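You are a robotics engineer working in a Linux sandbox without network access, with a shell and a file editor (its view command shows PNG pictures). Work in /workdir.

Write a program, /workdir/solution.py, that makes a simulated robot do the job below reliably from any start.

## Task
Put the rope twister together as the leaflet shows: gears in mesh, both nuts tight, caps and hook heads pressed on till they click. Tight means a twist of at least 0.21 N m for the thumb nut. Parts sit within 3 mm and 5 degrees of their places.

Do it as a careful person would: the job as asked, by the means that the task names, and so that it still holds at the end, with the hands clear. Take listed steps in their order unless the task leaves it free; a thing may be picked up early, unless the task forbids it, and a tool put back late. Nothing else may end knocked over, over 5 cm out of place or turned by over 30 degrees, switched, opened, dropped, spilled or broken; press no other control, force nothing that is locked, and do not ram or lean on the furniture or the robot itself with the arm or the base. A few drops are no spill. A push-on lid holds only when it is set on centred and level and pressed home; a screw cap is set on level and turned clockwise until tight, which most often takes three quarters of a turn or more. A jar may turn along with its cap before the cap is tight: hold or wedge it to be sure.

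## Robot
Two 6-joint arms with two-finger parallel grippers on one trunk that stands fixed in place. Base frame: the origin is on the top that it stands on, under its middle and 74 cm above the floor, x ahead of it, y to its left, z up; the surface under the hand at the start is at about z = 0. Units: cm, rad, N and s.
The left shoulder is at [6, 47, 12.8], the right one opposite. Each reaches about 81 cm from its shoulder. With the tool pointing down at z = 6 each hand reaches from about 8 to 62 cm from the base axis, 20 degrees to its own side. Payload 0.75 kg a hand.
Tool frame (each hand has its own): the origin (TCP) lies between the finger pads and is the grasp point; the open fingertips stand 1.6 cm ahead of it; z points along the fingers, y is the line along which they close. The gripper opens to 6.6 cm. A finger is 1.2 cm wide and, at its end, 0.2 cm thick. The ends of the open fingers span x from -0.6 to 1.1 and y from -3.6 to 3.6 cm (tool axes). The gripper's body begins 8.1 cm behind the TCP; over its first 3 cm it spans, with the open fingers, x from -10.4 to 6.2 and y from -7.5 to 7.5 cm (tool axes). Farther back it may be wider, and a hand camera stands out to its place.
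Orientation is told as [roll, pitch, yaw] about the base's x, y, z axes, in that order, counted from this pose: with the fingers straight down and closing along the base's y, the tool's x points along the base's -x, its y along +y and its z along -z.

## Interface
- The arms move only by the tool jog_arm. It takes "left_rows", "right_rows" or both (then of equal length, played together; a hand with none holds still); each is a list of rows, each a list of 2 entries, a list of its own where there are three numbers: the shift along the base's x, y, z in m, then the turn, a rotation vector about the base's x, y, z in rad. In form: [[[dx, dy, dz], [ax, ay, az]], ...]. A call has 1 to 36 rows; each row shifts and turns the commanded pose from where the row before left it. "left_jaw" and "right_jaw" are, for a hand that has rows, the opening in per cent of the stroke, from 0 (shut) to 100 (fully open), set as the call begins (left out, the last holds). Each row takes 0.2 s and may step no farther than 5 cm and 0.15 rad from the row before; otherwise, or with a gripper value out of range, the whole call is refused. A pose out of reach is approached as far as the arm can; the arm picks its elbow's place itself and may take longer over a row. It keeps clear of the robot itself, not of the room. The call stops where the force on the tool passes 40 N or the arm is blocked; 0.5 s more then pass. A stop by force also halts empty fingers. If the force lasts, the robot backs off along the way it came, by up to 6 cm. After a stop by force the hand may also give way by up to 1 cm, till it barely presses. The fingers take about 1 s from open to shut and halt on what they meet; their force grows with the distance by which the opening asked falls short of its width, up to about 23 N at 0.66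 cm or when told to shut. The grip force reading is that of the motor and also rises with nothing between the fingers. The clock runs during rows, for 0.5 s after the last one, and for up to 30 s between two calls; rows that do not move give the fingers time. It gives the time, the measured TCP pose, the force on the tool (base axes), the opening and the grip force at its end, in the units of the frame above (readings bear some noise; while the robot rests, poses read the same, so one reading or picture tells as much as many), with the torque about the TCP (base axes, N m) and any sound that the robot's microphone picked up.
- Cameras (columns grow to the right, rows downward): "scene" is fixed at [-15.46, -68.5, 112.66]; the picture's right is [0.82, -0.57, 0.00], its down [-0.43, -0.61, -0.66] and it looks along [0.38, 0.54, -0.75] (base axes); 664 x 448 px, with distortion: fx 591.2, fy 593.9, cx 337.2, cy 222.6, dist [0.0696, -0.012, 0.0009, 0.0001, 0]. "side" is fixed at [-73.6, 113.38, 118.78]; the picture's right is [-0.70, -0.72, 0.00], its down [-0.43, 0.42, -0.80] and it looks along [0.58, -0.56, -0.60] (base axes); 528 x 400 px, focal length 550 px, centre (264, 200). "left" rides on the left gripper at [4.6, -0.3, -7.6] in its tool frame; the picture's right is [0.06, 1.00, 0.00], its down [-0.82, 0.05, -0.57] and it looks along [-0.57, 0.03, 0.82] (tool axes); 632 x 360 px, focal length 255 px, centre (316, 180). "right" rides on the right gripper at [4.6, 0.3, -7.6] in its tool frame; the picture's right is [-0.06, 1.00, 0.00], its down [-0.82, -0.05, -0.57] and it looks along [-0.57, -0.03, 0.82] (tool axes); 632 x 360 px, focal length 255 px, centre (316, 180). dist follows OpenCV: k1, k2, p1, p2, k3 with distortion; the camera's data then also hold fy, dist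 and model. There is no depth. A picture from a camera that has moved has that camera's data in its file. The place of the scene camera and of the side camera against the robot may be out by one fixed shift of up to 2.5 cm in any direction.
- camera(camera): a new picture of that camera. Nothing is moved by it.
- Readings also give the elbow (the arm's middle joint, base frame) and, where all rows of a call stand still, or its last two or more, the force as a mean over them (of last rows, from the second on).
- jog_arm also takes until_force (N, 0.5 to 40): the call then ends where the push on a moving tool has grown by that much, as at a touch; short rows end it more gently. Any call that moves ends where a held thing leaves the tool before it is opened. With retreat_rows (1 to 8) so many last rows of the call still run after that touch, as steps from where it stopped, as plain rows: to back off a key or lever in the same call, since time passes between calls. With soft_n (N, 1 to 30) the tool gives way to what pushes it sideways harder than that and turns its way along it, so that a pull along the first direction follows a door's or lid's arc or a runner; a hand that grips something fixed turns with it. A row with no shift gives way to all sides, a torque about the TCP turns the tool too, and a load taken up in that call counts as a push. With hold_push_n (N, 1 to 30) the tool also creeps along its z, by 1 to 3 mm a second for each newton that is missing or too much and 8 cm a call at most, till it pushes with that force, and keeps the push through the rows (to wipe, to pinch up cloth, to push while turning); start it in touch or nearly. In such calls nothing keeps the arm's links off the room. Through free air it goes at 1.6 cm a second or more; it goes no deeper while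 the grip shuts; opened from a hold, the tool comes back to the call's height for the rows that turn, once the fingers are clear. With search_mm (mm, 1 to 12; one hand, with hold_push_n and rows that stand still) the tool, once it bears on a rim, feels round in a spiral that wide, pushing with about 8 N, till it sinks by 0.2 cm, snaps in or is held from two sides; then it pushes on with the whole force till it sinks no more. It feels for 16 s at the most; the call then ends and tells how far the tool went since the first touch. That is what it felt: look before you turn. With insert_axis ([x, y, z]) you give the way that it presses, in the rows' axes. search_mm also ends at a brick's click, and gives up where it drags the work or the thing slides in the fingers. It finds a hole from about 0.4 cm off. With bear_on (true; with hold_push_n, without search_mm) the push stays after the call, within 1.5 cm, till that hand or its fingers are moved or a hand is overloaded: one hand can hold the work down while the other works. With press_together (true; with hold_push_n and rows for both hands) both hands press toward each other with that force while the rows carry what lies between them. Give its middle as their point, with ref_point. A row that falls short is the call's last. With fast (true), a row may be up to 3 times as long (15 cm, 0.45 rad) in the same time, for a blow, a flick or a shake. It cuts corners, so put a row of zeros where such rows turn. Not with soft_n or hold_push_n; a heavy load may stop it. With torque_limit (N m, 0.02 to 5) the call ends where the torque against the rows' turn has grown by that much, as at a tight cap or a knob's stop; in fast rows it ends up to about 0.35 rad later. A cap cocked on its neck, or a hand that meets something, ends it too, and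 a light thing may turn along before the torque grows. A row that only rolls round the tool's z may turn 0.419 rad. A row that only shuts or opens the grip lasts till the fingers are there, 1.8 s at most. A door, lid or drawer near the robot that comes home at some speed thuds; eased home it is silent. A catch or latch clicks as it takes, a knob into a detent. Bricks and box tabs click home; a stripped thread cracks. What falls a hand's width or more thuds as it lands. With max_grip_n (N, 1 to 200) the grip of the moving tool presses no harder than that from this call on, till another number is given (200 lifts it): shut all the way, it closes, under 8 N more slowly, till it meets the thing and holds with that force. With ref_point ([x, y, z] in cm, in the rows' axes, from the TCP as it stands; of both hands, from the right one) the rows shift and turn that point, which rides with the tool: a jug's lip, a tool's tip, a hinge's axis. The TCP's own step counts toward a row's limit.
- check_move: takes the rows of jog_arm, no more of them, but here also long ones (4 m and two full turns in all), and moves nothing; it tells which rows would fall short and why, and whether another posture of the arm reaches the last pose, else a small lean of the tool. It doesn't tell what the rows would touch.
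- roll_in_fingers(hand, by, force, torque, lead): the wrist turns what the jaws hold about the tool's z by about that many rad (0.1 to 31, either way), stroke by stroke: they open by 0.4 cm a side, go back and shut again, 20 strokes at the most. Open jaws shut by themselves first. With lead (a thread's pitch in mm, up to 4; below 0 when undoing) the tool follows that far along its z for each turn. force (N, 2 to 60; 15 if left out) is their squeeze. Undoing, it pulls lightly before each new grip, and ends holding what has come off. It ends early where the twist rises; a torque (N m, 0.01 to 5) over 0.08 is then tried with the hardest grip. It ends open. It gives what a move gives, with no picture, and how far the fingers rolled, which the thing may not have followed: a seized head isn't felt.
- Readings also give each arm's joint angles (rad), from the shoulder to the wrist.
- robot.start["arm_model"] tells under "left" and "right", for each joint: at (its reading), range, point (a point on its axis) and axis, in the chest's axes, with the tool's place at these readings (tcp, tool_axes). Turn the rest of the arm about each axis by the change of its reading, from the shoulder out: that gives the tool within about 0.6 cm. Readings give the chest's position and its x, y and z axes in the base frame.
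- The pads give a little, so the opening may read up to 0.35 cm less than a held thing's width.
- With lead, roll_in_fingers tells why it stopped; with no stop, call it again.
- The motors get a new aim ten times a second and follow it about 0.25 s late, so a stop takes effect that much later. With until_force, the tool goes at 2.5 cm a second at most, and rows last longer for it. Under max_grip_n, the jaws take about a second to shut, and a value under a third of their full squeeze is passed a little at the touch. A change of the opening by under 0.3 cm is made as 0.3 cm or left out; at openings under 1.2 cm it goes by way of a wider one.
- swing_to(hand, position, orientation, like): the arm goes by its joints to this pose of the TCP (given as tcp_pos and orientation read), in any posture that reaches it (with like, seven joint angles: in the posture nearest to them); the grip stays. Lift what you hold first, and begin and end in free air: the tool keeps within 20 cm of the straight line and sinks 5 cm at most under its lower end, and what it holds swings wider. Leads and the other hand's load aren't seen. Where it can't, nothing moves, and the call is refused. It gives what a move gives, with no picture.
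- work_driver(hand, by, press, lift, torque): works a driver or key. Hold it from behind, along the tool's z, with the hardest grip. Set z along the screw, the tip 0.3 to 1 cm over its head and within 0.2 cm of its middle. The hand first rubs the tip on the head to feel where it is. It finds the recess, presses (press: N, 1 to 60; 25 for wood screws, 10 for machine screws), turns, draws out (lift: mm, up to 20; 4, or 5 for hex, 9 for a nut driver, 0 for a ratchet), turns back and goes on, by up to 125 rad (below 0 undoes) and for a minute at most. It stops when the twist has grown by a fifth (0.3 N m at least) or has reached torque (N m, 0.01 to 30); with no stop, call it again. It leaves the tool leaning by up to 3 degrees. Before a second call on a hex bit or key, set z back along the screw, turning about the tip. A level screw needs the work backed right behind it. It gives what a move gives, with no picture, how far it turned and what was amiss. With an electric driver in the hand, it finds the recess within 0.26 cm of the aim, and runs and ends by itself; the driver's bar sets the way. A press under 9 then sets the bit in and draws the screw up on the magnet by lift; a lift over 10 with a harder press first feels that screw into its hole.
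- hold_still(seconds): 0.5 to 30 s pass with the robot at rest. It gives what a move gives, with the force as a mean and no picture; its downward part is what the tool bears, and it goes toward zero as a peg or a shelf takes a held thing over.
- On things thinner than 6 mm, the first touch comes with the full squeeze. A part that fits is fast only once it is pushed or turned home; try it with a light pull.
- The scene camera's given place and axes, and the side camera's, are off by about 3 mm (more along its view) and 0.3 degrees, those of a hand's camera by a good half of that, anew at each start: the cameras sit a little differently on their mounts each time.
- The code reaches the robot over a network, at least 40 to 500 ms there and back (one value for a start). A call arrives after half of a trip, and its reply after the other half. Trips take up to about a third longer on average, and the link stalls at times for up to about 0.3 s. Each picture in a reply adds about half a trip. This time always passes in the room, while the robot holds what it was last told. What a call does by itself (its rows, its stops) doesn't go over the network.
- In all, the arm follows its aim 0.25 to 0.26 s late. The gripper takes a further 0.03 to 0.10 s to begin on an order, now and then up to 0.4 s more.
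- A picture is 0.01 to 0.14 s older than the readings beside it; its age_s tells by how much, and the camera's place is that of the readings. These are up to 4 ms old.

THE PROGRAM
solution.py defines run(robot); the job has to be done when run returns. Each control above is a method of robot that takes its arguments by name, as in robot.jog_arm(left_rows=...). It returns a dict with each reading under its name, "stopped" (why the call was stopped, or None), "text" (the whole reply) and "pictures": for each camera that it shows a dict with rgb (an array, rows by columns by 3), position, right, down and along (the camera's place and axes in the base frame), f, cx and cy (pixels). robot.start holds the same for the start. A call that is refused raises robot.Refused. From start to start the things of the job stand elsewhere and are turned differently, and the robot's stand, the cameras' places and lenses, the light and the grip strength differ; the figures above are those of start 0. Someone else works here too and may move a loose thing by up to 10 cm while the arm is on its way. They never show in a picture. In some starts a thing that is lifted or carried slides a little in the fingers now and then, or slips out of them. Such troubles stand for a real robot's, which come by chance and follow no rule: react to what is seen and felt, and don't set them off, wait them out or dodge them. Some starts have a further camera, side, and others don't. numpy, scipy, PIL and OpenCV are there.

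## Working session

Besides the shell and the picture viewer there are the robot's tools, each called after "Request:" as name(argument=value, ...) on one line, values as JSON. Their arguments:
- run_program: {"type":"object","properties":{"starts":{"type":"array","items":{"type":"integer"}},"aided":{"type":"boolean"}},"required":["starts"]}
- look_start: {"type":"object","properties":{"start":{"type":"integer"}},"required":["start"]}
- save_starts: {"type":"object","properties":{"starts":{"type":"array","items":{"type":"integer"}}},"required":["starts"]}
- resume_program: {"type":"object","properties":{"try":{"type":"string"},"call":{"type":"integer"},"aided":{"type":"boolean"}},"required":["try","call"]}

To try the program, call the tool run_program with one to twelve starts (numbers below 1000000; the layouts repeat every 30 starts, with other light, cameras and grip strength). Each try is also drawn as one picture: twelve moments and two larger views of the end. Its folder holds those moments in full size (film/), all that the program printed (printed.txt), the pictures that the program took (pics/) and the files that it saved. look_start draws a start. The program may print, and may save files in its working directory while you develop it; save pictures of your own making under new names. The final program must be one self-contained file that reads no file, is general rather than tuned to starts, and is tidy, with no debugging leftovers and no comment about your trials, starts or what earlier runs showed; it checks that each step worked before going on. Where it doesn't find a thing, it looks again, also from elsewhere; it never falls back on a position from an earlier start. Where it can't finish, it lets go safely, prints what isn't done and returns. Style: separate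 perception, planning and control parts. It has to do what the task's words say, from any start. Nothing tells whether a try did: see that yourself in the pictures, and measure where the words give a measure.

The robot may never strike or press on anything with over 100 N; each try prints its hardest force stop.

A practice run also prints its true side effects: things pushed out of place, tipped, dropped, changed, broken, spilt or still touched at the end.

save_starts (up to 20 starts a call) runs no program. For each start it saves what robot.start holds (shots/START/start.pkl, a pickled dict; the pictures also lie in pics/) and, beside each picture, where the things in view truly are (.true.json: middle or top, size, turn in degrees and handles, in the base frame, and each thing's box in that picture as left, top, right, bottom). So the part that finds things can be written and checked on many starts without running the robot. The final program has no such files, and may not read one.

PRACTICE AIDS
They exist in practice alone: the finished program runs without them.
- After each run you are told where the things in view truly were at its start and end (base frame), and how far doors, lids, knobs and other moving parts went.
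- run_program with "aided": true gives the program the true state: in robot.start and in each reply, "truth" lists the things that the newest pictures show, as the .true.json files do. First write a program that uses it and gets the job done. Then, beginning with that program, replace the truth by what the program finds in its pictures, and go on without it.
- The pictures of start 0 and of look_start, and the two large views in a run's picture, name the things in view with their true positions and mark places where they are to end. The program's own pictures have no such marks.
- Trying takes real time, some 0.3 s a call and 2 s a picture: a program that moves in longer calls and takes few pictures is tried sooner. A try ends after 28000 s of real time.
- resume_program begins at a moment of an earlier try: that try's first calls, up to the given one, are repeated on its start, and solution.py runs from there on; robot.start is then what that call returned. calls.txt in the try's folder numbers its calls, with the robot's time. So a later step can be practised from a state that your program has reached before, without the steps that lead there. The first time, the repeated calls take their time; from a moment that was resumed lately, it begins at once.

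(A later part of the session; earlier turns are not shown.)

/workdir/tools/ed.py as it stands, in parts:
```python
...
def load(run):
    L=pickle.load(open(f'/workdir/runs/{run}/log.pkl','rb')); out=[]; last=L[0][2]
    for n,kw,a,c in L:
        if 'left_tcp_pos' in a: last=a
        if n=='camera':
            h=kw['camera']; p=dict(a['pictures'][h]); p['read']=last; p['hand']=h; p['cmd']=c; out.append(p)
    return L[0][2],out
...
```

Request:
run_program(starts=[210,213,214,216,217,219,223,224,225,226,232,237])

```text
start 210: the program ran to its end; ended at 1472 s after 829 calls; force stops 0; side effects: none; picture: runs/041_start210/film.png
truly, at the start (base frame, cm): centre gear middle [43.3, 28.7, 1.7], turned -22.0 degrees; crank gear middle [15.3, -5.4, 3.2], turned 108.0 degrees; horseshoe plate middle [41.5, 44.6, 0.5], turned 70.0 degrees; small gear middle [14.5, 14.4, 2.0], turned -165.0 degrees; small gear middle [50.2, -22.9, 2.0], turned 91.0 degrees; small gear middle [47.1, -14.8, 2.0], turned -169.0 degrees; plate spacer middle [14.9, 22.3, 0.7], turned 126.0 degrees; plate spacer middle [22.6, 12.3, 0.7], turned -148.0 degrees; hook head middle [27.5, 36.1, 2.1], turned 37.0 degrees; hook head middle [28.6, -4.0, 2.1], turned 110.0 degrees; hook head middle [25.3, 30.3, 2.1], turned -17.0 degrees; thumb nut middle [21.5, 6.9, 0.9], turned -101.0 degrees; axle cap middle [16.9, -16.6, 0.8], turned 61.0 degrees; thumb nut middle [39.8, -10.7, 0.9], turned 122.0 degrees; axle cap middle [42.1, -18.8, 0.8], turned -101.0 degrees; rope twister leaflet middle [61.5, 10.7, 13.3], turned -90.0 degrees
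truly, at the end (base frame, cm): centre gear middle [34.5, 14.7, 3.5], turned -81.0 degrees; crank gear middle [34.5, 7.6, 5.0], turned -89.0 degrees; horseshoe plate middle [34.5, 15.7, 3.6], turned -90.0 degrees; small gear middle [39.0, 12.1, 3.8], turned -121.0 degrees; small gear middle [30.0, 12.2, 3.8], turned -53.0 degrees; small gear middle [34.5, 19.9, 3.8], turned -131.0 degrees; plate spacer middle [39.0, 17.3, 2.4], turned 51.0 degrees; plate spacer middle [30.0, 17.3, 2.4], turned -103.0 degrees; hook head middle [39.0, 12.2, 6.6], turned 123.0 degrees; hook head middle [30.0, 12.1, 6.6], turned -124.0 degrees; hook head middle [34.5, 19.9, 6.6], turned -46.0 degrees; thumb nut middle [39.0, 17.4, 5.0], turned 59.0 degrees; axle cap middle [34.5, 14.7, 6.1], turned -14.0 degrees; thumb nut middle [30.0, 17.4, 5.0], turned -127.0 degrees; axle cap middle [34.5, 8.0, 6.1], turned -101.0 degrees; guide bridge middle [31.5, -30.8, 1.1], turned -90.0 degrees

start 213: the program ran to its end; ended at 1567 s after 726 calls; force stops 0; side effects: none; picture: runs/041_start213/film.png
truly, at the start (base frame, cm): centre gear middle [2.2, 32.9, 1.7], turned -110.0 degrees; crank gear middle [17.6, -1.3, 3.2], turned -166.0 degrees; horseshoe plate middle [29.8, 49.8, 0.5], turned -142.0 degrees; small gear middle [14.5, 10.5, 2.0], turned 75.0 degrees; small gear middle [39.5, 2.0, 2.0], turned 94.0 degrees; small gear middle [27.6, -10.9, 2.0], turned -167.0 degrees; plate spacer middle [33.1, 31.4, 0.7], turned 29.0 degrees; plate spacer middle [13.3, 33.9, 0.7], turned 126.0 degrees; hook head middle [20.2, 12.0, 2.1], turned -43.0 degrees; hook head middle [20.5, 32.5, 2.1], turned -165.0 degrees; hook head middle [38.7, -10.4, 2.1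], turned 96.0 degrees; thumb nut middle [14.8, 17.9, 0.9], turned -124.0 degrees; axle cap middle [26.5, 32.9, 0.8], turned 153.0 degrees; thumb nut middle [17.8, -17.0, 0.9], turned -44.0 degrees; axle cap middle [51.9, -9.2, 0.8], turned -38.0 degrees; dowel blank middle [42.0, -47.7, 2.8], turned -90.0 degrees
truly, at the end (base frame, cm): centre gear middle [29.5, 19.8, 3.5], turned -91.0 degrees; crank gear middle [29.4, 12.6, 5.0], turned -100.0 degrees; horseshoe plate middle [29.5, 20.8, 3.6], turned -90.0 degrees; small gear middle [34.0, 17.2, 3.8], turned 79.0 degrees; small gear middle [29.5, 25.0, 3.8], turned -112.0 degrees; small gear middle [25.0, 17.2, 3.8], turned -166.0 degrees; plate spacer middle [25.0, 22.3, 2.4], turned 74.0 degrees; plate spacer middle [33.9, 22.3, 2.4], turned -144.0 degrees; hook head middle [25.0, 17.2, 6.6], turned -69.0 degrees; hook head middle [34.0, 17.2, 6.6], turned -170.0 degrees; hook head middle [29.5, 25.0, 6.6], turned -161.0 degrees; thumb nut middle [34.0, 22.4, 5.0], turned 31.0 degrees; axle cap middle [29.5, 19.8, 6.1], turned 95.0 degrees; thumb nut middle [25.0, 22.4, 5.0], turned 89.0 degrees; axle cap middle [29.5, 12.9, 6.1], turned 172.0 degrees; guide bridge middle [26.5, -25.8, 1.1], turned -90.0 degrees

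start 214: the program ran to its end; ended at 3240 s after 1158 calls; force stops 0; side effects: none; picture: runs/041_start214/film.png
truly, at the start (base frame, cm): centre gear middle [21.7, 34.4, 1.7], turned 113.0 degrees; crank gear middle [19.7, 18.6, 3.2], turned 27.0 degrees; horseshoe plate middle [38.2, 34.5, 0.5], turned 79.0 degrees; small gear middle [30.1, -21.2, 2.0], turned 66.0 degrees; small gear middle [54.5, -21.0, 2.0], turned -41.0 degrees; small gear middle [38.8, -5.1, 2.0], turned 105.0 degrees; plate spacer middle [22.4, 10.8, 0.7], turned 74.0 degrees; plate spacer middle [46.5, 21.4, 0.7], turned 109.0 degrees; hook head middle [34.3, 46.9, 2.1], turned 124.0 degrees; hook head middle [25.5, 44.3, 2.1], turned 122.0 degrees; hook head middle [46.9, -6.3, 2.1], turned 17.0 degrees; thumb nut middle [29.1, -8.1, 0.9], turned -53.0 degrees; axle cap middle [47.3, 2.1, 0.8], turned 30.0 degrees; thumb nut middle [20.8, 2.3, 0.9], turned 124.0 degrees; axle cap middle [25.6, -3.5, 0.8], turned 97.0 degrees; guide bridge middle [31.5, -30.8, 1.1], turned -90.0 degrees
truly, at the end (base frame, cm): centre gear middle [34.5, 14.8, 3.5], turned 99.0 degrees; crank gear middle [34.2, 7.7, 5.0], turned -138.0 degrees; horseshoe plate middle [34.6, 15.7, 3.6], turned -91.0 degrees; small gear middle [39.0, 12.2, 3.8], turned 67.0 degrees; small gear middle [30.0, 12.1, 3.8], turned -7.0 degrees; small gear middle [34.5, 20.0, 3.8], turned 98.0 degrees; plate spacer middle [39.0, 17.3, 2.4], turned -16.0 degrees; plate spacer middle [30.0, 17.3, 2.5], turned -132.0 degrees; hook head middle [34.3, 46.9, 2.1], turned 124.0 degrees; hook head middle [25.5, 44.3, 2.1], turned 122.0 degrees; hook head middle [46.9, -6.3, 2.1], turned 17.0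 degrees; thumb nut middle [0.8, -51.0, 1.5], turned 73.0 degrees; axle cap middle [47.3, 2.1, 0.8], turned 30.0 degrees; thumb nut middle [39.0, 17.4, 5.0], turned -82.0 degrees; axle cap middle [25.6, -3.5, 0.8], turned 97.0 degrees; guide bridge middle [31.5, -30.8, 1.1], turned -90.0 degrees
Stopped: the thumb nut would not go home (no thumb nut is to be seen within reach). Not fitted: thumb nut, axle cap, axle cap, hook head, hook head, hook head.

start 216: the program ran to its end; ended at 1359 s after 729 calls; force stops 0; side effects: none; picture: runs/041_start216/film.png
truly, at the start (base frame, cm): centre gear middle [21.3, 37.4, 1.7], turned 155.0 degrees; crank gear middle [15.8, 17.3, 3.2], turned 69.0 degrees; horseshoe plate middle [41.2, 35.0, 0.5], turned -92.0 degrees; small gear middle [38.0, -22.1, 2.0], turned -51.0 degrees; small gear middle [25.9, -4.9, 2.0], turned -10.0 degrees; small gear middle [18.4, 6.3, 2.0], turned -1.0 degrees; plate spacer middle [30.6, 45.7, 0.7], turned 150.0 degrees; plate spacer middle [27.2, 25.3, 0.7], turned -145.0 degrees; hook head middle [46.2, 4.6, 2.1], turned -159.0 degrees; hook head middle [29.1, 36.0, 2.1], turned -177.0 degrees; hook head middle [26.1, 0.4, 2.1], turned -111.0 degrees; thumb nut middle [21.3, 0.5, 0.9], turned -94.0 degrees; axle cap middle [33.3, -0.1, 0.8], turned -164.0 degrees; thumb nut middle [36.7, -6.5, 0.9], turned -137.0 degrees; axle cap middle [41.7, -6.5, 0.8], turned 180.0 degrees; dowel blank middle [47.0, -52.7, 2.8], turned -90.0 degrees
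truly, at the end (base frame, cm): centre gear middle [34.5, 14.8, 3.5], turned 139.0 degrees; crank gear middle [34.4, 7.6, 5.0], turned -113.0 degrees; horseshoe plate middle [34.4, 15.7, 3.6], turned -90.0 degrees; small gear middle [30.0, 12.2, 3.8], turned 31.0 degrees; small gear middle [34.5, 19.9, 3.8], turned -128.0 degrees; small gear middle [39.0, 12.1, 3.8], turned 14.0 degrees; hook head middle [29.9, 12.2, 6.6], turned 22.0 degrees; hook head middle [39.0, 12.1, 6.6], turned 124.0 degrees; hook head middle [34.5, 19.9, 6.6], turned -45.0 degrees; thumb nut middle [39.0, 17.3, 5.0], turned 20.0 degrees; axle cap middle [34.5, 14.8, 6.1], turned -119.0 degrees; thumb nut middle [30.0, 17.3, 5.0], turned -90.0 degrees; axle cap middle [34.5, 8.0, 6.1], turned 59.0 degrees; guide bridge middle [31.5, -30.8, 1.1], turned -90.0 degrees; grooved backer middle [44.5, -31.0, 1.5], turned -90.0 degrees; dowel blank middle [47.0, -52.7, 2.8], turned -90.0 degrees

start 217: the program ran to its end; ended at 1531 s after 817 calls; force stops 0; side effects: none; picture: runs/041_start217/film.png
truly, at the start (base frame, cm): centre gear middle [15.3, 32.8, 1.7], turned 100.0 degrees; crank gear middle [25.1, -4.9, 3.2], turned 139.0 degrees; horseshoe plate middle [40.9, 35.2, 0.5], turned -83.0 degrees; small gear middle [22.6, 18.1, 2.0], turned -51.0 degrees; small gear middle [42.5, -18.4, 2.0], turned -105.0 degrees; small gear middle [57.4, -16.9, 2.0], turned 102.0 degrees; plate spacer middle [17.2, 10.3, 0.7], turned 116.0 degrees; plate spacer middle [11.5, 11.5, 0.7], turned -41.0 degrees; hook head middle [45.4, 23.4, 2.1], turned -80.0 degrees; hook head middle [24.5, 38.4, 2.1], turned 155.0 degrees; hook head middle [41.6, -2.2, 2.1],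 turned -18.0 degrees; thumb nut middle [31.4, -14.6, 0.9], turned -34.0 degrees; axle cap middle [52.1, -14.5, 0.8], turned -86.0 degrees; thumb nut middle [41.8, -11.9, 0.9], turned -82.0 degrees; axle cap middle [37.5, -7.1, 0.8], turned 124.0 degrees; dowel blank middle [47.0, -52.7, 2.8], turned -90.0 degrees
truly, at the end (base frame, cm): centre gear middle [34.5, 14.7, 3.5], turned 64.0 degrees; crank gear middle [34.6, 7.6, 5.0], turned -73.0 degrees; horseshoe plate middle [34.4, 15.7, 3.6], turned -90.0 degrees; small gear middle [39.0, 12.1, 3.8], turned -36.0 degrees; small gear middle [34.5, 19.9, 3.8], turned -60.0 degrees; small gear middle [30.0, 12.1, 3.8], turned -157.0 degrees; plate spacer middle [30.0, 17.3, 2.4], turned 160.0 degrees; plate spacer middle [39.0, 17.4, 2.4], turned -116.0 degrees; hook head middle [34.5, 19.9, 6.6], turned -157.0 degrees; hook head middle [38.9, 12.1, 6.6], turned 102.0 degrees; hook head middle [30.0, 12.1, 6.6], turned -56.0 degrees; thumb nut middle [39.0, 17.4, 5.0], turned 75.0 degrees; axle cap middle [34.5, 7.9, 6.1], turned -11.0 degrees; thumb nut middle [30.0, 17.4, 5.0], turned 95.0 degrees; axle cap middle [34.5, 14.7, 6.1], turned -177.0 degrees; guide bridge middle [31.5, -30.8, 1.1], turned -90.0 degrees

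start 219: the program ran to its end; ended at 1413 s after 808 calls; force stops 0; side effects: none; picture: runs/041_start219/film.png
truly, at the start (base frame, cm): centre gear middle [14.6, 24.8, 1.7], turned 32.0 degrees; crank gear middle [40.0, -9.6, 3.2], turned -142.0 degrees; horseshoe plate middle [22.5, 43.2, 0.5], turned 98.0 degrees; small gear middle [37.5, -20.7, 2.0], turned 108.0 degrees; small gear middle [28.7, -4.0, 2.0], turned 69.0 degrees; small gear middle [30.5, -19.2, 2.0], turned 3.0 degrees; plate spacer middle [25.9, 33.6, 0.7], turned 105.0 degrees; plate spacer middle [47.1, 13.0, 0.7], turned -71.0 degrees; hook head middle [35.0, 32.9, 2.1], turned 174.0 degrees; hook head middle [43.2, 42.8, 2.1], turned -118.0 degrees; hook head middle [48.2, -10.7, 2.1], turned 11.0 degrees; thumb nut middle [16.1, 13.3, 0.9], turned 52.0 degrees; axle cap middle [46.5, 1.6, 0.8], turned 137.0 degrees; thumb nut middle [24.0, 16.3, 0.9], turned 154.0 degrees; axle cap middle [22.9, 2.8, 0.8], turned 72.0 degrees; guide bridge middle [31.5, -30.8, 1.1], turned -90.0 degrees
truly, at the end (base frame, cm): centre gear middle [34.5, 14.8, 3.5], turned 7.0 degrees; crank gear middle [34.4, 7.6, 5.0], turned -97.0 degrees; horseshoe plate middle [34.5, 15.7, 3.6], turned -91.0 degrees; small gear middle [30.0, 12.2, 3.8], turned 146.0 degrees; small gear middle [39.0, 12.1, 3.8], turned -142.0 degrees; small gear middle [34.5, 19.9, 3.8], turned 77.0 degrees; plate spacer middle [38.9, 17.3, 2.4], turned -15.0 degrees; plate spacer middle [29.9, 17.3, 2.4], turned 34.0 degrees; hook head middle [39.0, 12.2, 6.6], turned -180.0 degrees; hook head middle [34.5, 19.9, 6.6], turned 91.0 degrees; hook head middle [30.0, 12.2, 6.6], turned 22.0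 degrees; thumb nut middle [39.0, 17.4, 5.0], turned -134.0 degrees; axle cap middle [34.5, 8.0, 6.1], turned 76.0 degrees; thumb nut middle [30.0, 17.4, 5.0], turned -129.0 degrees; axle cap middle [34.5, 14.7, 6.1], turned 27.0 degrees; guide bridge middle [31.5, -30.8, 1.1], turned -90.0 degrees

start 223: the program ran to its end; ended at 1484 s after 799 calls; force stops 0; side effects: none; picture: runs/041_start223/film.png
truly, at the start (base frame, cm): centre gear middle [19.5, 27.6, 1.7], turned 6.0 degrees; crank gear middle [24.0, -6.0, 3.2], turned -6.0 degrees; horseshoe plate middle [41.7, 33.8, 0.5], turned -88.0 degrees; small gear middle [36.7, -17.2, 2.0], turned 44.0 degrees; small gear middle [44.9, -0.2, 2.0], turned 18.0 degrees; small gear middle [35.8, -4.9, 2.0], turned -139.0 degrees; plate spacer middle [45.5, 5.3, 0.7], turned 98.0 degrees; plate spacer middle [21.1, 15.6, 0.7], turned 167.0 degrees; hook head middle [26.6, 43.0, 2.1], turned -57.0 degrees; hook head middle [9.3, 32.4, 2.1], turned -151.0 degrees; hook head middle [30.0, 31.2, 2.1], turned 92.0 degrees; thumb nut middle [20.4, -14.5, 0.9], turned 1.0 degrees; axle cap middle [15.8, 1.6, 0.8], turned 82.0 degrees; thumb nut middle [44.4, -15.8, 0.9], turned 38.0 degrees; axle cap middle [14.3, 20.8, 0.8], turned 5.0 degrees; guide bridge middle [31.5, -30.8, 1.1], turned -90.0 degrees
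truly, at the end (base frame, cm): centre gear middle [34.5, 14.8, 3.5], turned -13.0 degrees; crank gear middle [34.6, 7.6, 5.0], turned -73.0 degrees; horseshoe plate middle [34.4, 15.7, 3.6], turned -90.0 degrees; small gear middle [34.5, 19.9, 3.8], turned 72.0 degrees; small gear middle [30.0, 12.1, 3.8], turned 61.0 degrees; small gear middle [39.0, 12.1, 3.8], turned -93.0 degrees; plate spacer middle [30.0, 17.3, 2.4], turned -172.0 degrees; plate spacer middle [39.0, 17.3, 2.4], turned 76.0 degrees; hook head middle [30.0, 12.1, 6.6], turned -135.0 degrees; hook head middle [34.5, 19.9, 6.6], turned 157.0 degrees; hook head middle [39.0, 12.2, 6.6], turned 10.0 degrees; thumb nut middle [39.0, 17.3, 5.0], turned 177.0 degrees; axle cap middle [34.5, 14.8, 6.1], turned 92.0 degrees; thumb nut middle [30.0, 17.4, 5.0], turned 163.0 degrees; axle cap middle [34.5, 8.0, 6.1], turned 19.0 degrees; guide bridge middle [31.5, -30.8, 1.1], turned -90.0 degrees

start 224: the program ran to its end; ended at 1757 s after 877 calls; force stops 0; side effects: none; picture: runs/041_start224/film.png
truly, at the start (base frame, cm): centre gear middle [20.6, 36.2, 1.7], turned 116.0 degrees; crank gear middle [10.8, -2.9, 3.2], turned 67.0 degrees; horseshoe plate middle [42.8, 46.3, 0.5], turned -78.0 degrees; small gear middle [16.6, 20.0, 2.0], turned 38.0 degrees; small gear middle [41.7, -8.4, 2.0], turned 49.0 degrees; small gear middle [27.9, -14.5, 2.0], turned 49.0 degrees; plate spacer middle [29.2, 33.1, 0.7], turned -29.0 degrees; plate spacer middle [18.2, 44.9, 0.7], turned 116.0 degrees; hook head middle [39.9, -1.8, 2.1], turned 29.0 degrees; hook head middle [32.9, 2.4, 2.1], turned 13.0 degrees; hook head middle [37.8, 3.0, 2.1], turned 106.0 degrees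; thumb nut middle [51.3, -14.0, 0.9], turned 129.0 degrees; axle cap middle [45.7, 4.5, 0.8], turned -177.0 degrees; thumb nut middle [33.3, -5.1, 0.9], turned 31.0 degrees; axle cap middle [24.5, -0.7, 0.8], turned 143.0 degrees; dowel blank middle [47.0, -47.7, 2.8], turned -90.0 degrees
truly, at the end (base frame, cm): centre gear middle [34.5, 19.7, 3.5], turned 114.0 degrees; crank gear middle [34.5, 12.6, 5.0], turned -83.0 degrees; horseshoe plate middle [34.4, 20.7, 3.6], turned -90.0 degrees; small gear middle [39.0, 17.1, 3.8], turned 70.0 degrees; small gear middle [30.0, 17.1, 3.8], turned 85.0 degrees; small gear middle [34.5, 25.0, 3.8], turned 104.0 degrees; plate spacer middle [39.0, 22.4, 2.4], turned -149.0 degrees; plate spacer middle [30.0, 22.4, 2.4], turned 114.0 degrees; hook head middle [30.0, 17.2, 6.6], turned 9.0 degrees; hook head middle [34.4, 25.0, 6.6], turned 43.0 degrees; hook head middle [39.0, 17.2, 6.6], turned 55.0 degrees; thumb nut middle [30.0, 22.3, 5.0], turned -53.0 degrees; axle cap middle [34.5, 13.0, 6.1], turned -56.0 degrees; thumb nut middle [39.0, 22.3, 5.0], turned 134.0 degrees; axle cap middle [34.5, 19.7, 6.1], turned 156.0 degrees; guide bridge middle [31.5, -25.8, 1.1], turned -90.0 degrees

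start 225: the program ran to its end; ended at 1469 s after 776 calls; force stops 0; side effects: none; picture: runs/041_start225/film.png
truly, at the start (base frame, cm): centre gear middle [34.3, 27.9, 1.7], turned -5.0 degrees; crank gear middle [11.1, 9.6, 3.2], turned 123.0 degrees; horseshoe plate middle [43.5, 42.8, 0.5], turned -26.0 degrees; small gear middle [44.5, 6.2, 2.0], turned 89.0 degrees; small gear middle [41.7, -21.2, 2.0], turned 159.0 degrees; small gear middle [26.1, -4.7, 2.0], turned 58.0 degrees; plate spacer middle [24.5, 27.7, 0.7], turned -45.0 degrees; plate spacer middle [23.3, 32.7, 0.7], turned -170.0 degrees; hook head middle [44.5, 0.6, 2.1], turned 116.0 degrees; hook head middle [19.1, 6.4, 2.1], turned -9.0 degrees; hook head middle [56.3, -20.4, 2.1], turned -143.0 degrees; thumb nut middle [19.0, -9.0, 0.9], turned -44.0 degrees; axle cap middle [44.7, 15.0, 0.8], turned 81.0 degrees; thumb nut middle [30.1, -14.1, 0.9], turned -28.0 degrees; axle cap middle [39.3, -11.6, 0.8], turned -152.0 degrees; rope twister leaflet middle [58.4, 8.3, 13.3], turned -88.0 degrees
truly, at the end (base frame, cm): centre gear middle [34.5, 14.8, 3.5], turned -67.0 degrees; crank gear middle [34.4, 7.6, 5.0], turned -107.0 degrees; horseshoe plate middle [34.4, 15.7, 3.6], turned -90.0 degrees; small gear middle [34.5, 19.9, 3.8], turned -119.0 degrees; small gear middle [30.0, 12.1, 3.8], turned -129.0 degrees; small gear middle [39.0, 12.1, 3.8], turned -154.0 degrees; plate spacer middle [29.9, 17.3, 2.4], turned -30.0 degrees; plate spacer middle [39.0, 17.3, 2.4], turned -95.0 degrees; hook head middle [34.5, 20.0, 6.6], turned 90.0 degrees; hook head middle [39.0, 12.2, 6.6], turned 51.0 degrees; hook head middle [30.0, 12.2, 6.6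], turned -56.0 degrees; thumb nut middle [39.0, 17.4, 5.0], turned 134.0 degrees; axle cap middle [34.5, 14.7, 6.1], turned -101.0 degrees; thumb nut middle [30.0, 17.4, 5.0], turned 123.0 degrees; axle cap middle [34.5, 8.0, 6.1], turned -137.0 degrees; guide bridge middle [31.5, -30.8, 1.1], turned -90.0 degrees

start 226: the program ran to its end; ended at 1352 s after 777 calls; force stops 0; side effects: none; picture: runs/041_start226/film.png
truly, at the start (base frame, cm): centre gear middle [15.0, 29.5, 1.7], turned -161.0 degrees; crank gear middle [26.4, -0.4, 3.2], turned -64.0 degrees; horseshoe plate middle [38.6, 39.7, 0.5], turned 136.0 degrees; small gear middle [19.9, 10.0, 2.0], turned -51.0 degrees; small gear middle [63.1, -7.2, 2.0], turned 56.0 degrees; small gear middle [35.8, -3.9, 2.0], turned -102.0 degrees; plate spacer middle [23.0, 33.7, 0.7], turned 101.0 degrees; plate spacer middle [25.9, 46.0, 0.7], turned -2.0 degrees; hook head middle [38.5, 1.8, 2.1], turned -166.0 degrees; hook head middle [46.5, 25.1, 2.1], turned -44.0 degrees; hook head middle [43.0, -9.8, 2.1], turned -139.0 degrees; thumb nut middle [19.3, 18.5, 0.9], turned 156.0 degrees; axle cap middle [47.0, 2.2, 0.8], turned -165.0 degrees; thumb nut middle [28.9, -11.0, 0.9], turned 179.0 degrees; axle cap middle [45.0, -2.5, 0.8], turned -137.0 degrees; dowel blank middle [47.0, -47.7, 2.8], turned -90.0 degrees
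truly, at the end (base frame, cm): centre gear middle [34.5, 19.7, 3.5], turned -87.0 degrees; crank gear middle [34.4, 12.6, 5.0], turned -102.0 degrees; horseshoe plate middle [34.6, 20.7, 3.6], turned -90.0 degrees; small gear middle [39.0, 17.1, 3.8], turned -14.0 degrees; small gear middle [30.0, 17.2, 3.8], turned 89.0 degrees; small gear middle [34.5, 25.0, 3.8], turned -70.0 degrees; plate spacer middle [39.1, 22.3, 2.4], turned -4.0 degrees; plate spacer middle [30.0, 22.4, 2.4], turned -32.0 degrees; hook head middle [34.5, 25.0, 6.6], turned 11.0 degrees; hook head middle [39.0, 17.1, 6.6], turned -169.0 degrees; hook head middle [30.0, 17.2, 6.6], turned 33.0 degrees; thumb nut middle [39.0, 22.3, 5.0], turned -40.0 degrees; axle cap middle [34.5, 13.0, 6.1], turned -119.0 degrees; thumb nut middle [30.0, 22.3, 5.0], turned -5.0 degrees; axle cap middle [34.5, 19.7, 6.1], turned -119.0 degrees; guide bridge middle [31.5, -25.8, 1.1], turned -90.0 degrees

start 232: the program ran to its end; ended at 1402 s after 794 calls; force stops 0; side effects: none; picture: runs/041_start232/film.png
truly, at the start (base frame, cm): centre gear middle [17.2, 28.3, 1.7], turned -124.0 degrees; crank gear middle [12.3, 6.0, 3.2], turned -51.0 degrees; horseshoe plate middle [41.9, 38.7, 0.5], turned -148.0 degrees; small gear middle [34.6, -3.8, 2.0], turned -87.0 degrees; small gear middle [40.7, -11.0, 2.0], turned -97.0 degrees; small gear middle [47.4, 0.3, 2.0], turned -144.0 degrees; plate spacer middle [23.6, 13.4, 0.7], turned -3.0 degrees; plate spacer middle [28.8, 32.0, 0.7], turned 4.0 degrees; hook head middle [29.9, 44.7, 2.1], turned 1.0 degrees; hook head middle [19.5, -7.6, 2.1], turned -49.0 degrees; hook head middle [24.3, 1.9, 2.1], turned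 -134.0 degrees; thumb nut middle [24.8, -21.8, 0.9], turned -65.0 degrees; axle cap middle [47.3, -12.2, 0.8], turned 148.0 degrees; thumb nut middle [36.8, -21.2, 0.9], turned -152.0 degrees; axle cap middle [42.8, -19.1, 0.8], turned -113.0 degrees; guide bridge middle [31.5, -30.7, 1.1], turned -90.0 degrees
truly, at the end (base frame, cm): centre gear middle [34.5, 14.7, 3.5], turned -150.0 degrees; crank gear middle [34.6, 7.6, 5.0], turned -76.0 degrees; horseshoe plate middle [34.4, 15.7, 3.6], turned -90.0 degrees; small gear middle [39.0, 12.2, 3.8], turned -48.0 degrees; small gear middle [34.5, 20.0, 3.8], turned -60.0 degrees; small gear middle [30.0, 12.2, 3.8], turned -178.0 degrees; plate spacer middle [29.9, 17.4, 2.4], turned -18.0 degrees; plate spacer middle [39.0, 17.4, 2.4], turned -105.0 degrees; hook head middle [38.9, 12.2, 6.6], turned -83.0 degrees; hook head middle [29.9, 12.2, 6.6], turned 55.0 degrees; hook head middle [34.5, 20.0, 6.6], turned 132.0 degrees; thumb nut middle [39.0, 17.4, 5.0], turned 65.0 degrees; axle cap middle [34.5, 8.0, 6.1], turned 164.0 degrees; thumb nut middle [30.0, 17.4, 5.0], turned 54.0 degrees; axle cap middle [34.5, 14.8, 6.1], turned -67.0 degrees; guide bridge middle [31.5, -30.7, 1.1], turned -90.0 degrees

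start 237: the program ran to its end; ended at 1400 s after 823 calls; force stops 0; side effects: none; picture: runs/041_start237/film.png
truly, at the start (base frame, cm): centre gear middle [9.6, 31.1, 1.7], turned -4.0 degrees; crank gear middle [36.3, -6.9, 3.2], turned 155.0 degrees; horseshoe plate middle [42.6, 33.4, 0.5], turned 175.0 degrees; small gear middle [50.7, -8.5, 2.0], turned -24.0 degrees; small gear middle [45.2, -16.1, 2.0], turned 97.0 degrees; small gear middle [30.1, -21.8, 2.0], turned 106.0 degrees; plate spacer middle [25.3, 32.0, 0.7], turned -61.0 degrees; plate spacer middle [29.1, 38.2, 0.7], turned 101.0 degrees; hook head middle [32.9, 30.4, 2.1], turned -150.0 degrees; hook head middle [20.4, 44.1, 2.1], turned -74.0 degrees; hook head middle [41.1, -22.0, 2.1], turned -104.0 degrees; thumb nut middle [19.1, 3.2, 0.9], turned -159.0 degrees; axle cap middle [45.3, -6.3, 0.8], turned 177.0 degrees; thumb nut middle [50.2, -21.8, 0.9], turned -107.0 degrees; axle cap middle [16.9, -1.7, 0.8], turned 168.0 degrees; dowel blank middle [47.0, -52.7, 2.8], turned -90.0 degrees
truly, at the end (base frame, cm): centre gear middle [34.5, 14.8, 3.5], turned 68.0 degrees; crank gear middle [34.4, 7.6, 5.0], turned -103.0 degrees; horseshoe plate middle [34.5, 15.6, 3.6], turned -90.0 degrees; small gear middle [30.0, 12.1, 3.8], turned 12.0 degrees; small gear middle [34.5, 19.9, 3.8], turned 165.0 degrees; small gear middle [39.0, 12.1, 3.8], turned 133.0 degrees; hook head middle [39.0, 12.2, 6.6], turned 166.0 degrees; hook head middle [30.0, 12.1, 6.6], turned -147.0 degrees; hook head middle [34.6, 19.9, 6.6], turned 111.0 degrees; thumb nut middle [39.0, 17.3, 5.0], turned -11.0 degrees; axle cap middle [34.5, 8.0, 6.1], turned 131.0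 degrees; thumb nut middle [30.0, 17.3, 5.0], turned -143.0 degrees; axle cap middle [34.5, 14.7, 6.1], turned -117.0 degrees; guide bridge middle [31.5, -30.8, 1.1], turned -90.0 degrees; grooved backer middle [44.5, -31.0, 1.5], turned -90.0 degrees; dowel blank middle [47.0, -52.7, 2.8], turned -90.0 degrees
```

```bash
cd /workdir; cp solution.py fallback_041.py.txt; ls runs/041_start214 runs/041_start214/film; ls runs/041_start214/pics | wc -l; ls runs/041_start214/pics | sed -n '1,6p;200,206p'; awk '{print $1,$2,$4}' runs/041_start214/calls.txt | sed -n '440,700p' | awk '{printf "%s%s ", ($3=="camera"?"c":"j"), ($3=="camera"?$1"@"int($2):"")}' | sed 's/j j/jj/g;s/j j/jj/g'
```

```text
runs/041_start214:
calls.txt
film
film.png
pics
printed.txt
solution.py

runs/041_start214/film:
00_0s.png
01_79s.png
02_154s.png
03_301s.png
04_468s.png
05_820s.png
06_1011s.png
07_1418s.png
08_1768s.png
09_2430s.png
10_2859s.png
11_3240s.png
960
000_left.json
000_left.png
000_right.json
000_right.png
000_scene.json
000_scene.png
1116_right.png
1118_right.json
1118_right.png
1120_right.json
1120_right.png
1123_left.json
1123_left.png
jjjjj c445@797 jj c448@806 j c450@809 jj c453@814 j c455@815 j c457@817 j c459@820 jjjjjjj c467@836 j c469@839 jj c472@844 j c474@846 j c476@848 jjjjjj c483@860 j c485@865 j c487@873 j c489@878 j c491@884 jj c494@896 j c496@899 j c498@901 j c500@903 j c502@909 j c504@911 j c506@913 jj c509@918 j c511@924 j c513@927 j c515@929 j c517@933 j c519@935 j c521@941 j c523@944 j c525@947 j c527@960 j c529@965 j c531@973 j c533@978 j c535@985 j c537@999 j c539@1005 j c541@1011 j c543@1014 j c545@1020 j c547@1036 j c549@1041 j c551@1049 j c553@1054 j c555@1060 j c557@1078 j c559@1084 j c561@1091 j c563@1096 j c565@1103 j c567@1138 j c569@1143 j c571@1151 j c573@1156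 j c575@1163 jj c578@1188 j c580@1194 j c582@1201 j c584@1207 j c586@1213 jj c589@1234 j c591@1239 j c593@1247 j c595@1252 j c597@1259 j c599@1278 j c601@1283 j c603@1290 j c605@1302 j c607@1307 j c609@1314 j c611@1320 j c613@1326 jjjjj c619@1351 j c621@1356 j c623@1364 j c625@1369 j c627@1375 jj c630@1388 j c632@1390 j c634@1392 j c636@1395 j c638@1400 j c640@1402 j c642@1405 jj c645@1410 j c647@1415 j c649@1418 j c651@1420 j c653@1423 j c655@1426 j c657@1431 j c659@1434 j c661@1437 j c663@1446 j c665@1452 j c667@1459 j c669@1464 j c671@1471 j c673@1488 j c675@1493 j c677@1501 j c679@1506 j c681@1513 j c683@1529 j c685@1534 j c687@1542 j c689@1547 j c691@1553 j c693@1570 j c695@1575 j c697@1583 j c699@1588 j 
```

View /workdir/runs/041_start214/film.png

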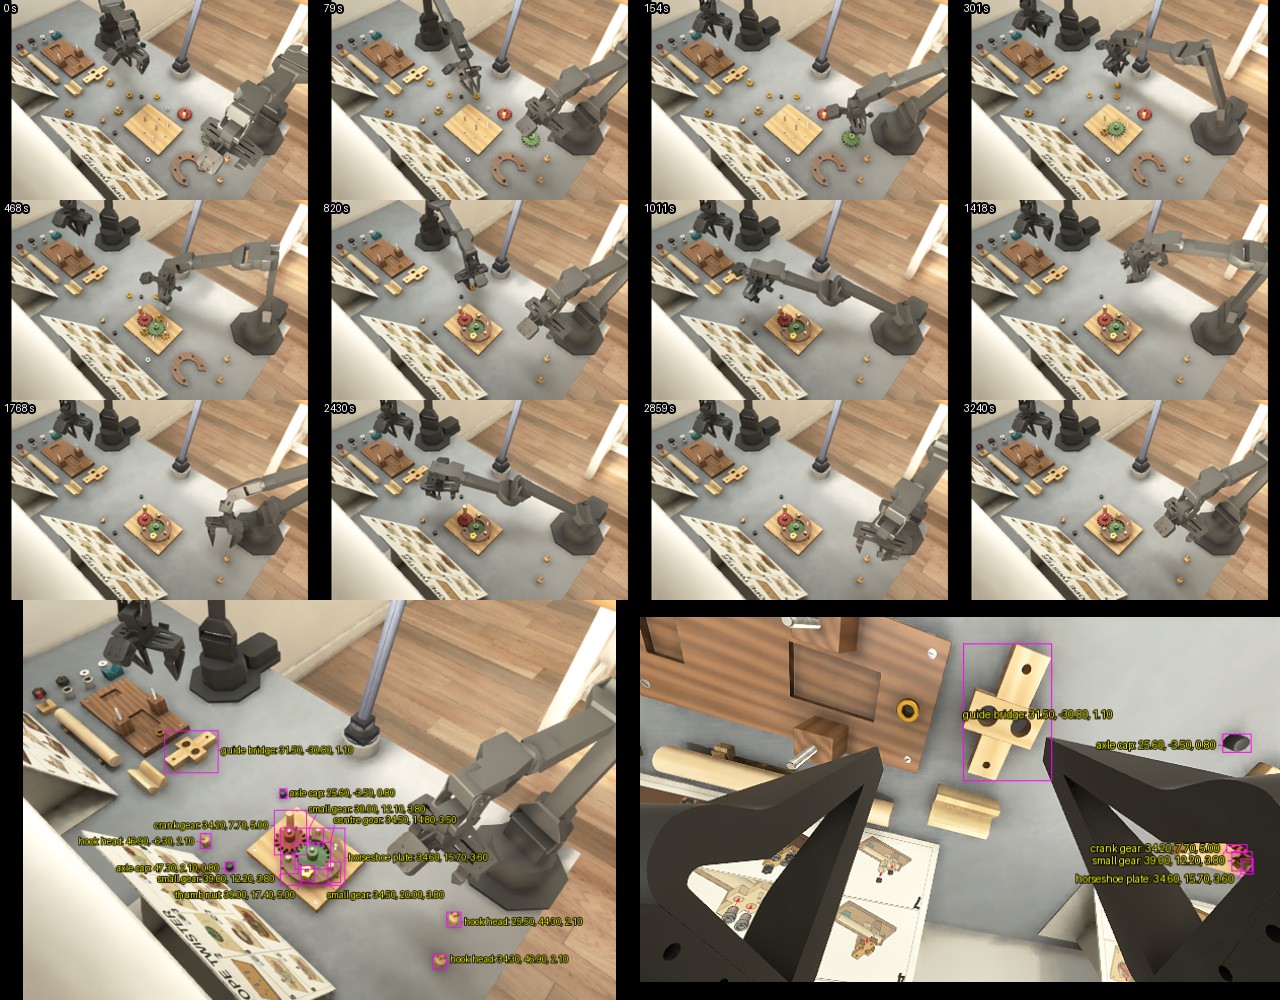

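```bash
cd /workdir; cat > tools/vp.py <<'E'
import sys,glob,cv2,json,numpy as np
run=sys.argv[1]; ims=[]
for n in sys.argv[2].split(','):
    f=[f for f in glob.glob('/workdir/runs/%s/pics/*.png'%run) if int(f.split('/')[-1].split('_')[0])==int(n)][0]
    im=cv2.imread(f); j=json.load(open(f[:-3]+'json')); cv2.putText(im,'%s %s'%(f.split('/')[-1],np.round(j.get('position',0),1)),(5,15),0,.5,(0,0,255),1); ims.append(im)
while len(ims)%2: ims.append(ims[0]*0)
cv2.imwrite('/tmp/v.png',np.vstack([np.hstack(ims[i:i+2]) for i in range(0,len(ims),2)]))
E
ls runs/041_start214/pics | grep png | sort -n | awk -F_ '$1>425 && $1<490' | tr '\n' ' '; python3 tools/vp.py 041_start214 453,455,457,459,467,469,472,474
```

```text
427_left.png 436_left.png 446_left.png 455_left.png 465_left.png 478_left.png Traceback (most recent call last):
  File "/workdir/tools/vp.py", line 4, in <module>
    f=[f for f in glob.glob('/workdir/runs/%s/pics/*.png'%run) if int(f.split('/')[-1].split('_')[0])==int(n)][0]
      ~~~~~~~~~~~~~~~~~~~~~~~~~~~~~~~~~~~~~~~~~~~~~~~~~~~~~~~~~~~~~~~~~~~~~~~~~~~~~~~~~~~~~~~~~~~~~~~~~~~~~~~~^^^
IndexError: list index out of range
```

View /tmp/v.png

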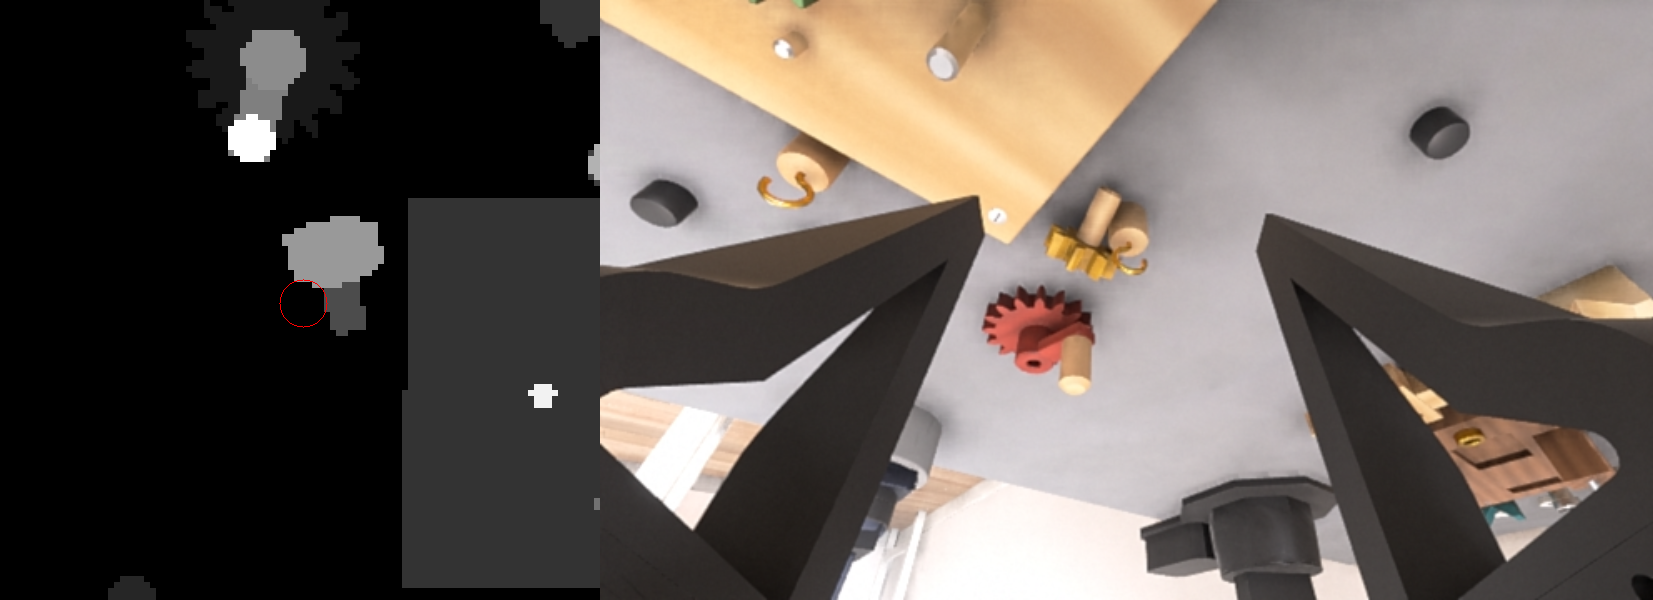

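```bash
cd /workdir; ls runs/041_start214/pics | grep png | sort -n | awk -F_ '$1>380 && $1<560' | tr '\n' ' '; echo; grep camera runs/041_start214/calls.txt | awk '$1>380 && $1<560 {printf "%s ",$1}'; echo; grep -c camera runs/041_start214/calls.txt;  ls runs/041_start214/pics | grep -c png; cat runs/041_start214/pics/455_left.json
```

```text
383_left.png 385_left.png 388_left.png 390_left.png 392_left.png 394_left.png 396_left.png 398_left.png 400_left.png 407_left.png 417_left.png 427_left.png 436_left.png 446_left.png 455_left.png 465_left.png 478_left.png 494_left.png 497_right.png 499_right.png 502_right.png 504_right.png 506_right.png 509_right.png 517_left.png 519_left.png 522_left.png 524_left.png 526_left.png 533_left.png 536_left.png 538_left.png 540_left.png 542_left.png 545_right.png 547_right.png 549_right.png 551_right.png 553_right.png 556_right.png 558_right.png 
381 390 399 408 417 430 445 448 450 453 455 457 459 467 469 472 474 476 483 485 487 489 491 494 496 498 500 502 504 506 509 511 513 515 517 519 521 523 525 527 529 531 533 535 537 539 541 543 545 547 549 551 553 555 557 559 
476
480
{"position": [43.43, 15.85, 19.35], "right": [-0.2809, -0.9592, -0.0321], "down": [-0.7831, 0.2098, 0.5855], "along": [-0.5548, 0.1897, -0.8101], "f": 255.0, "cx": 316.0, "cy": 180.0, "age_s": 0.101}
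```

```bash
cd /workdir; python3 tools/vp.py 041_start214 506,509,517,519,522,524,526,533
```

```text
(no output)
```

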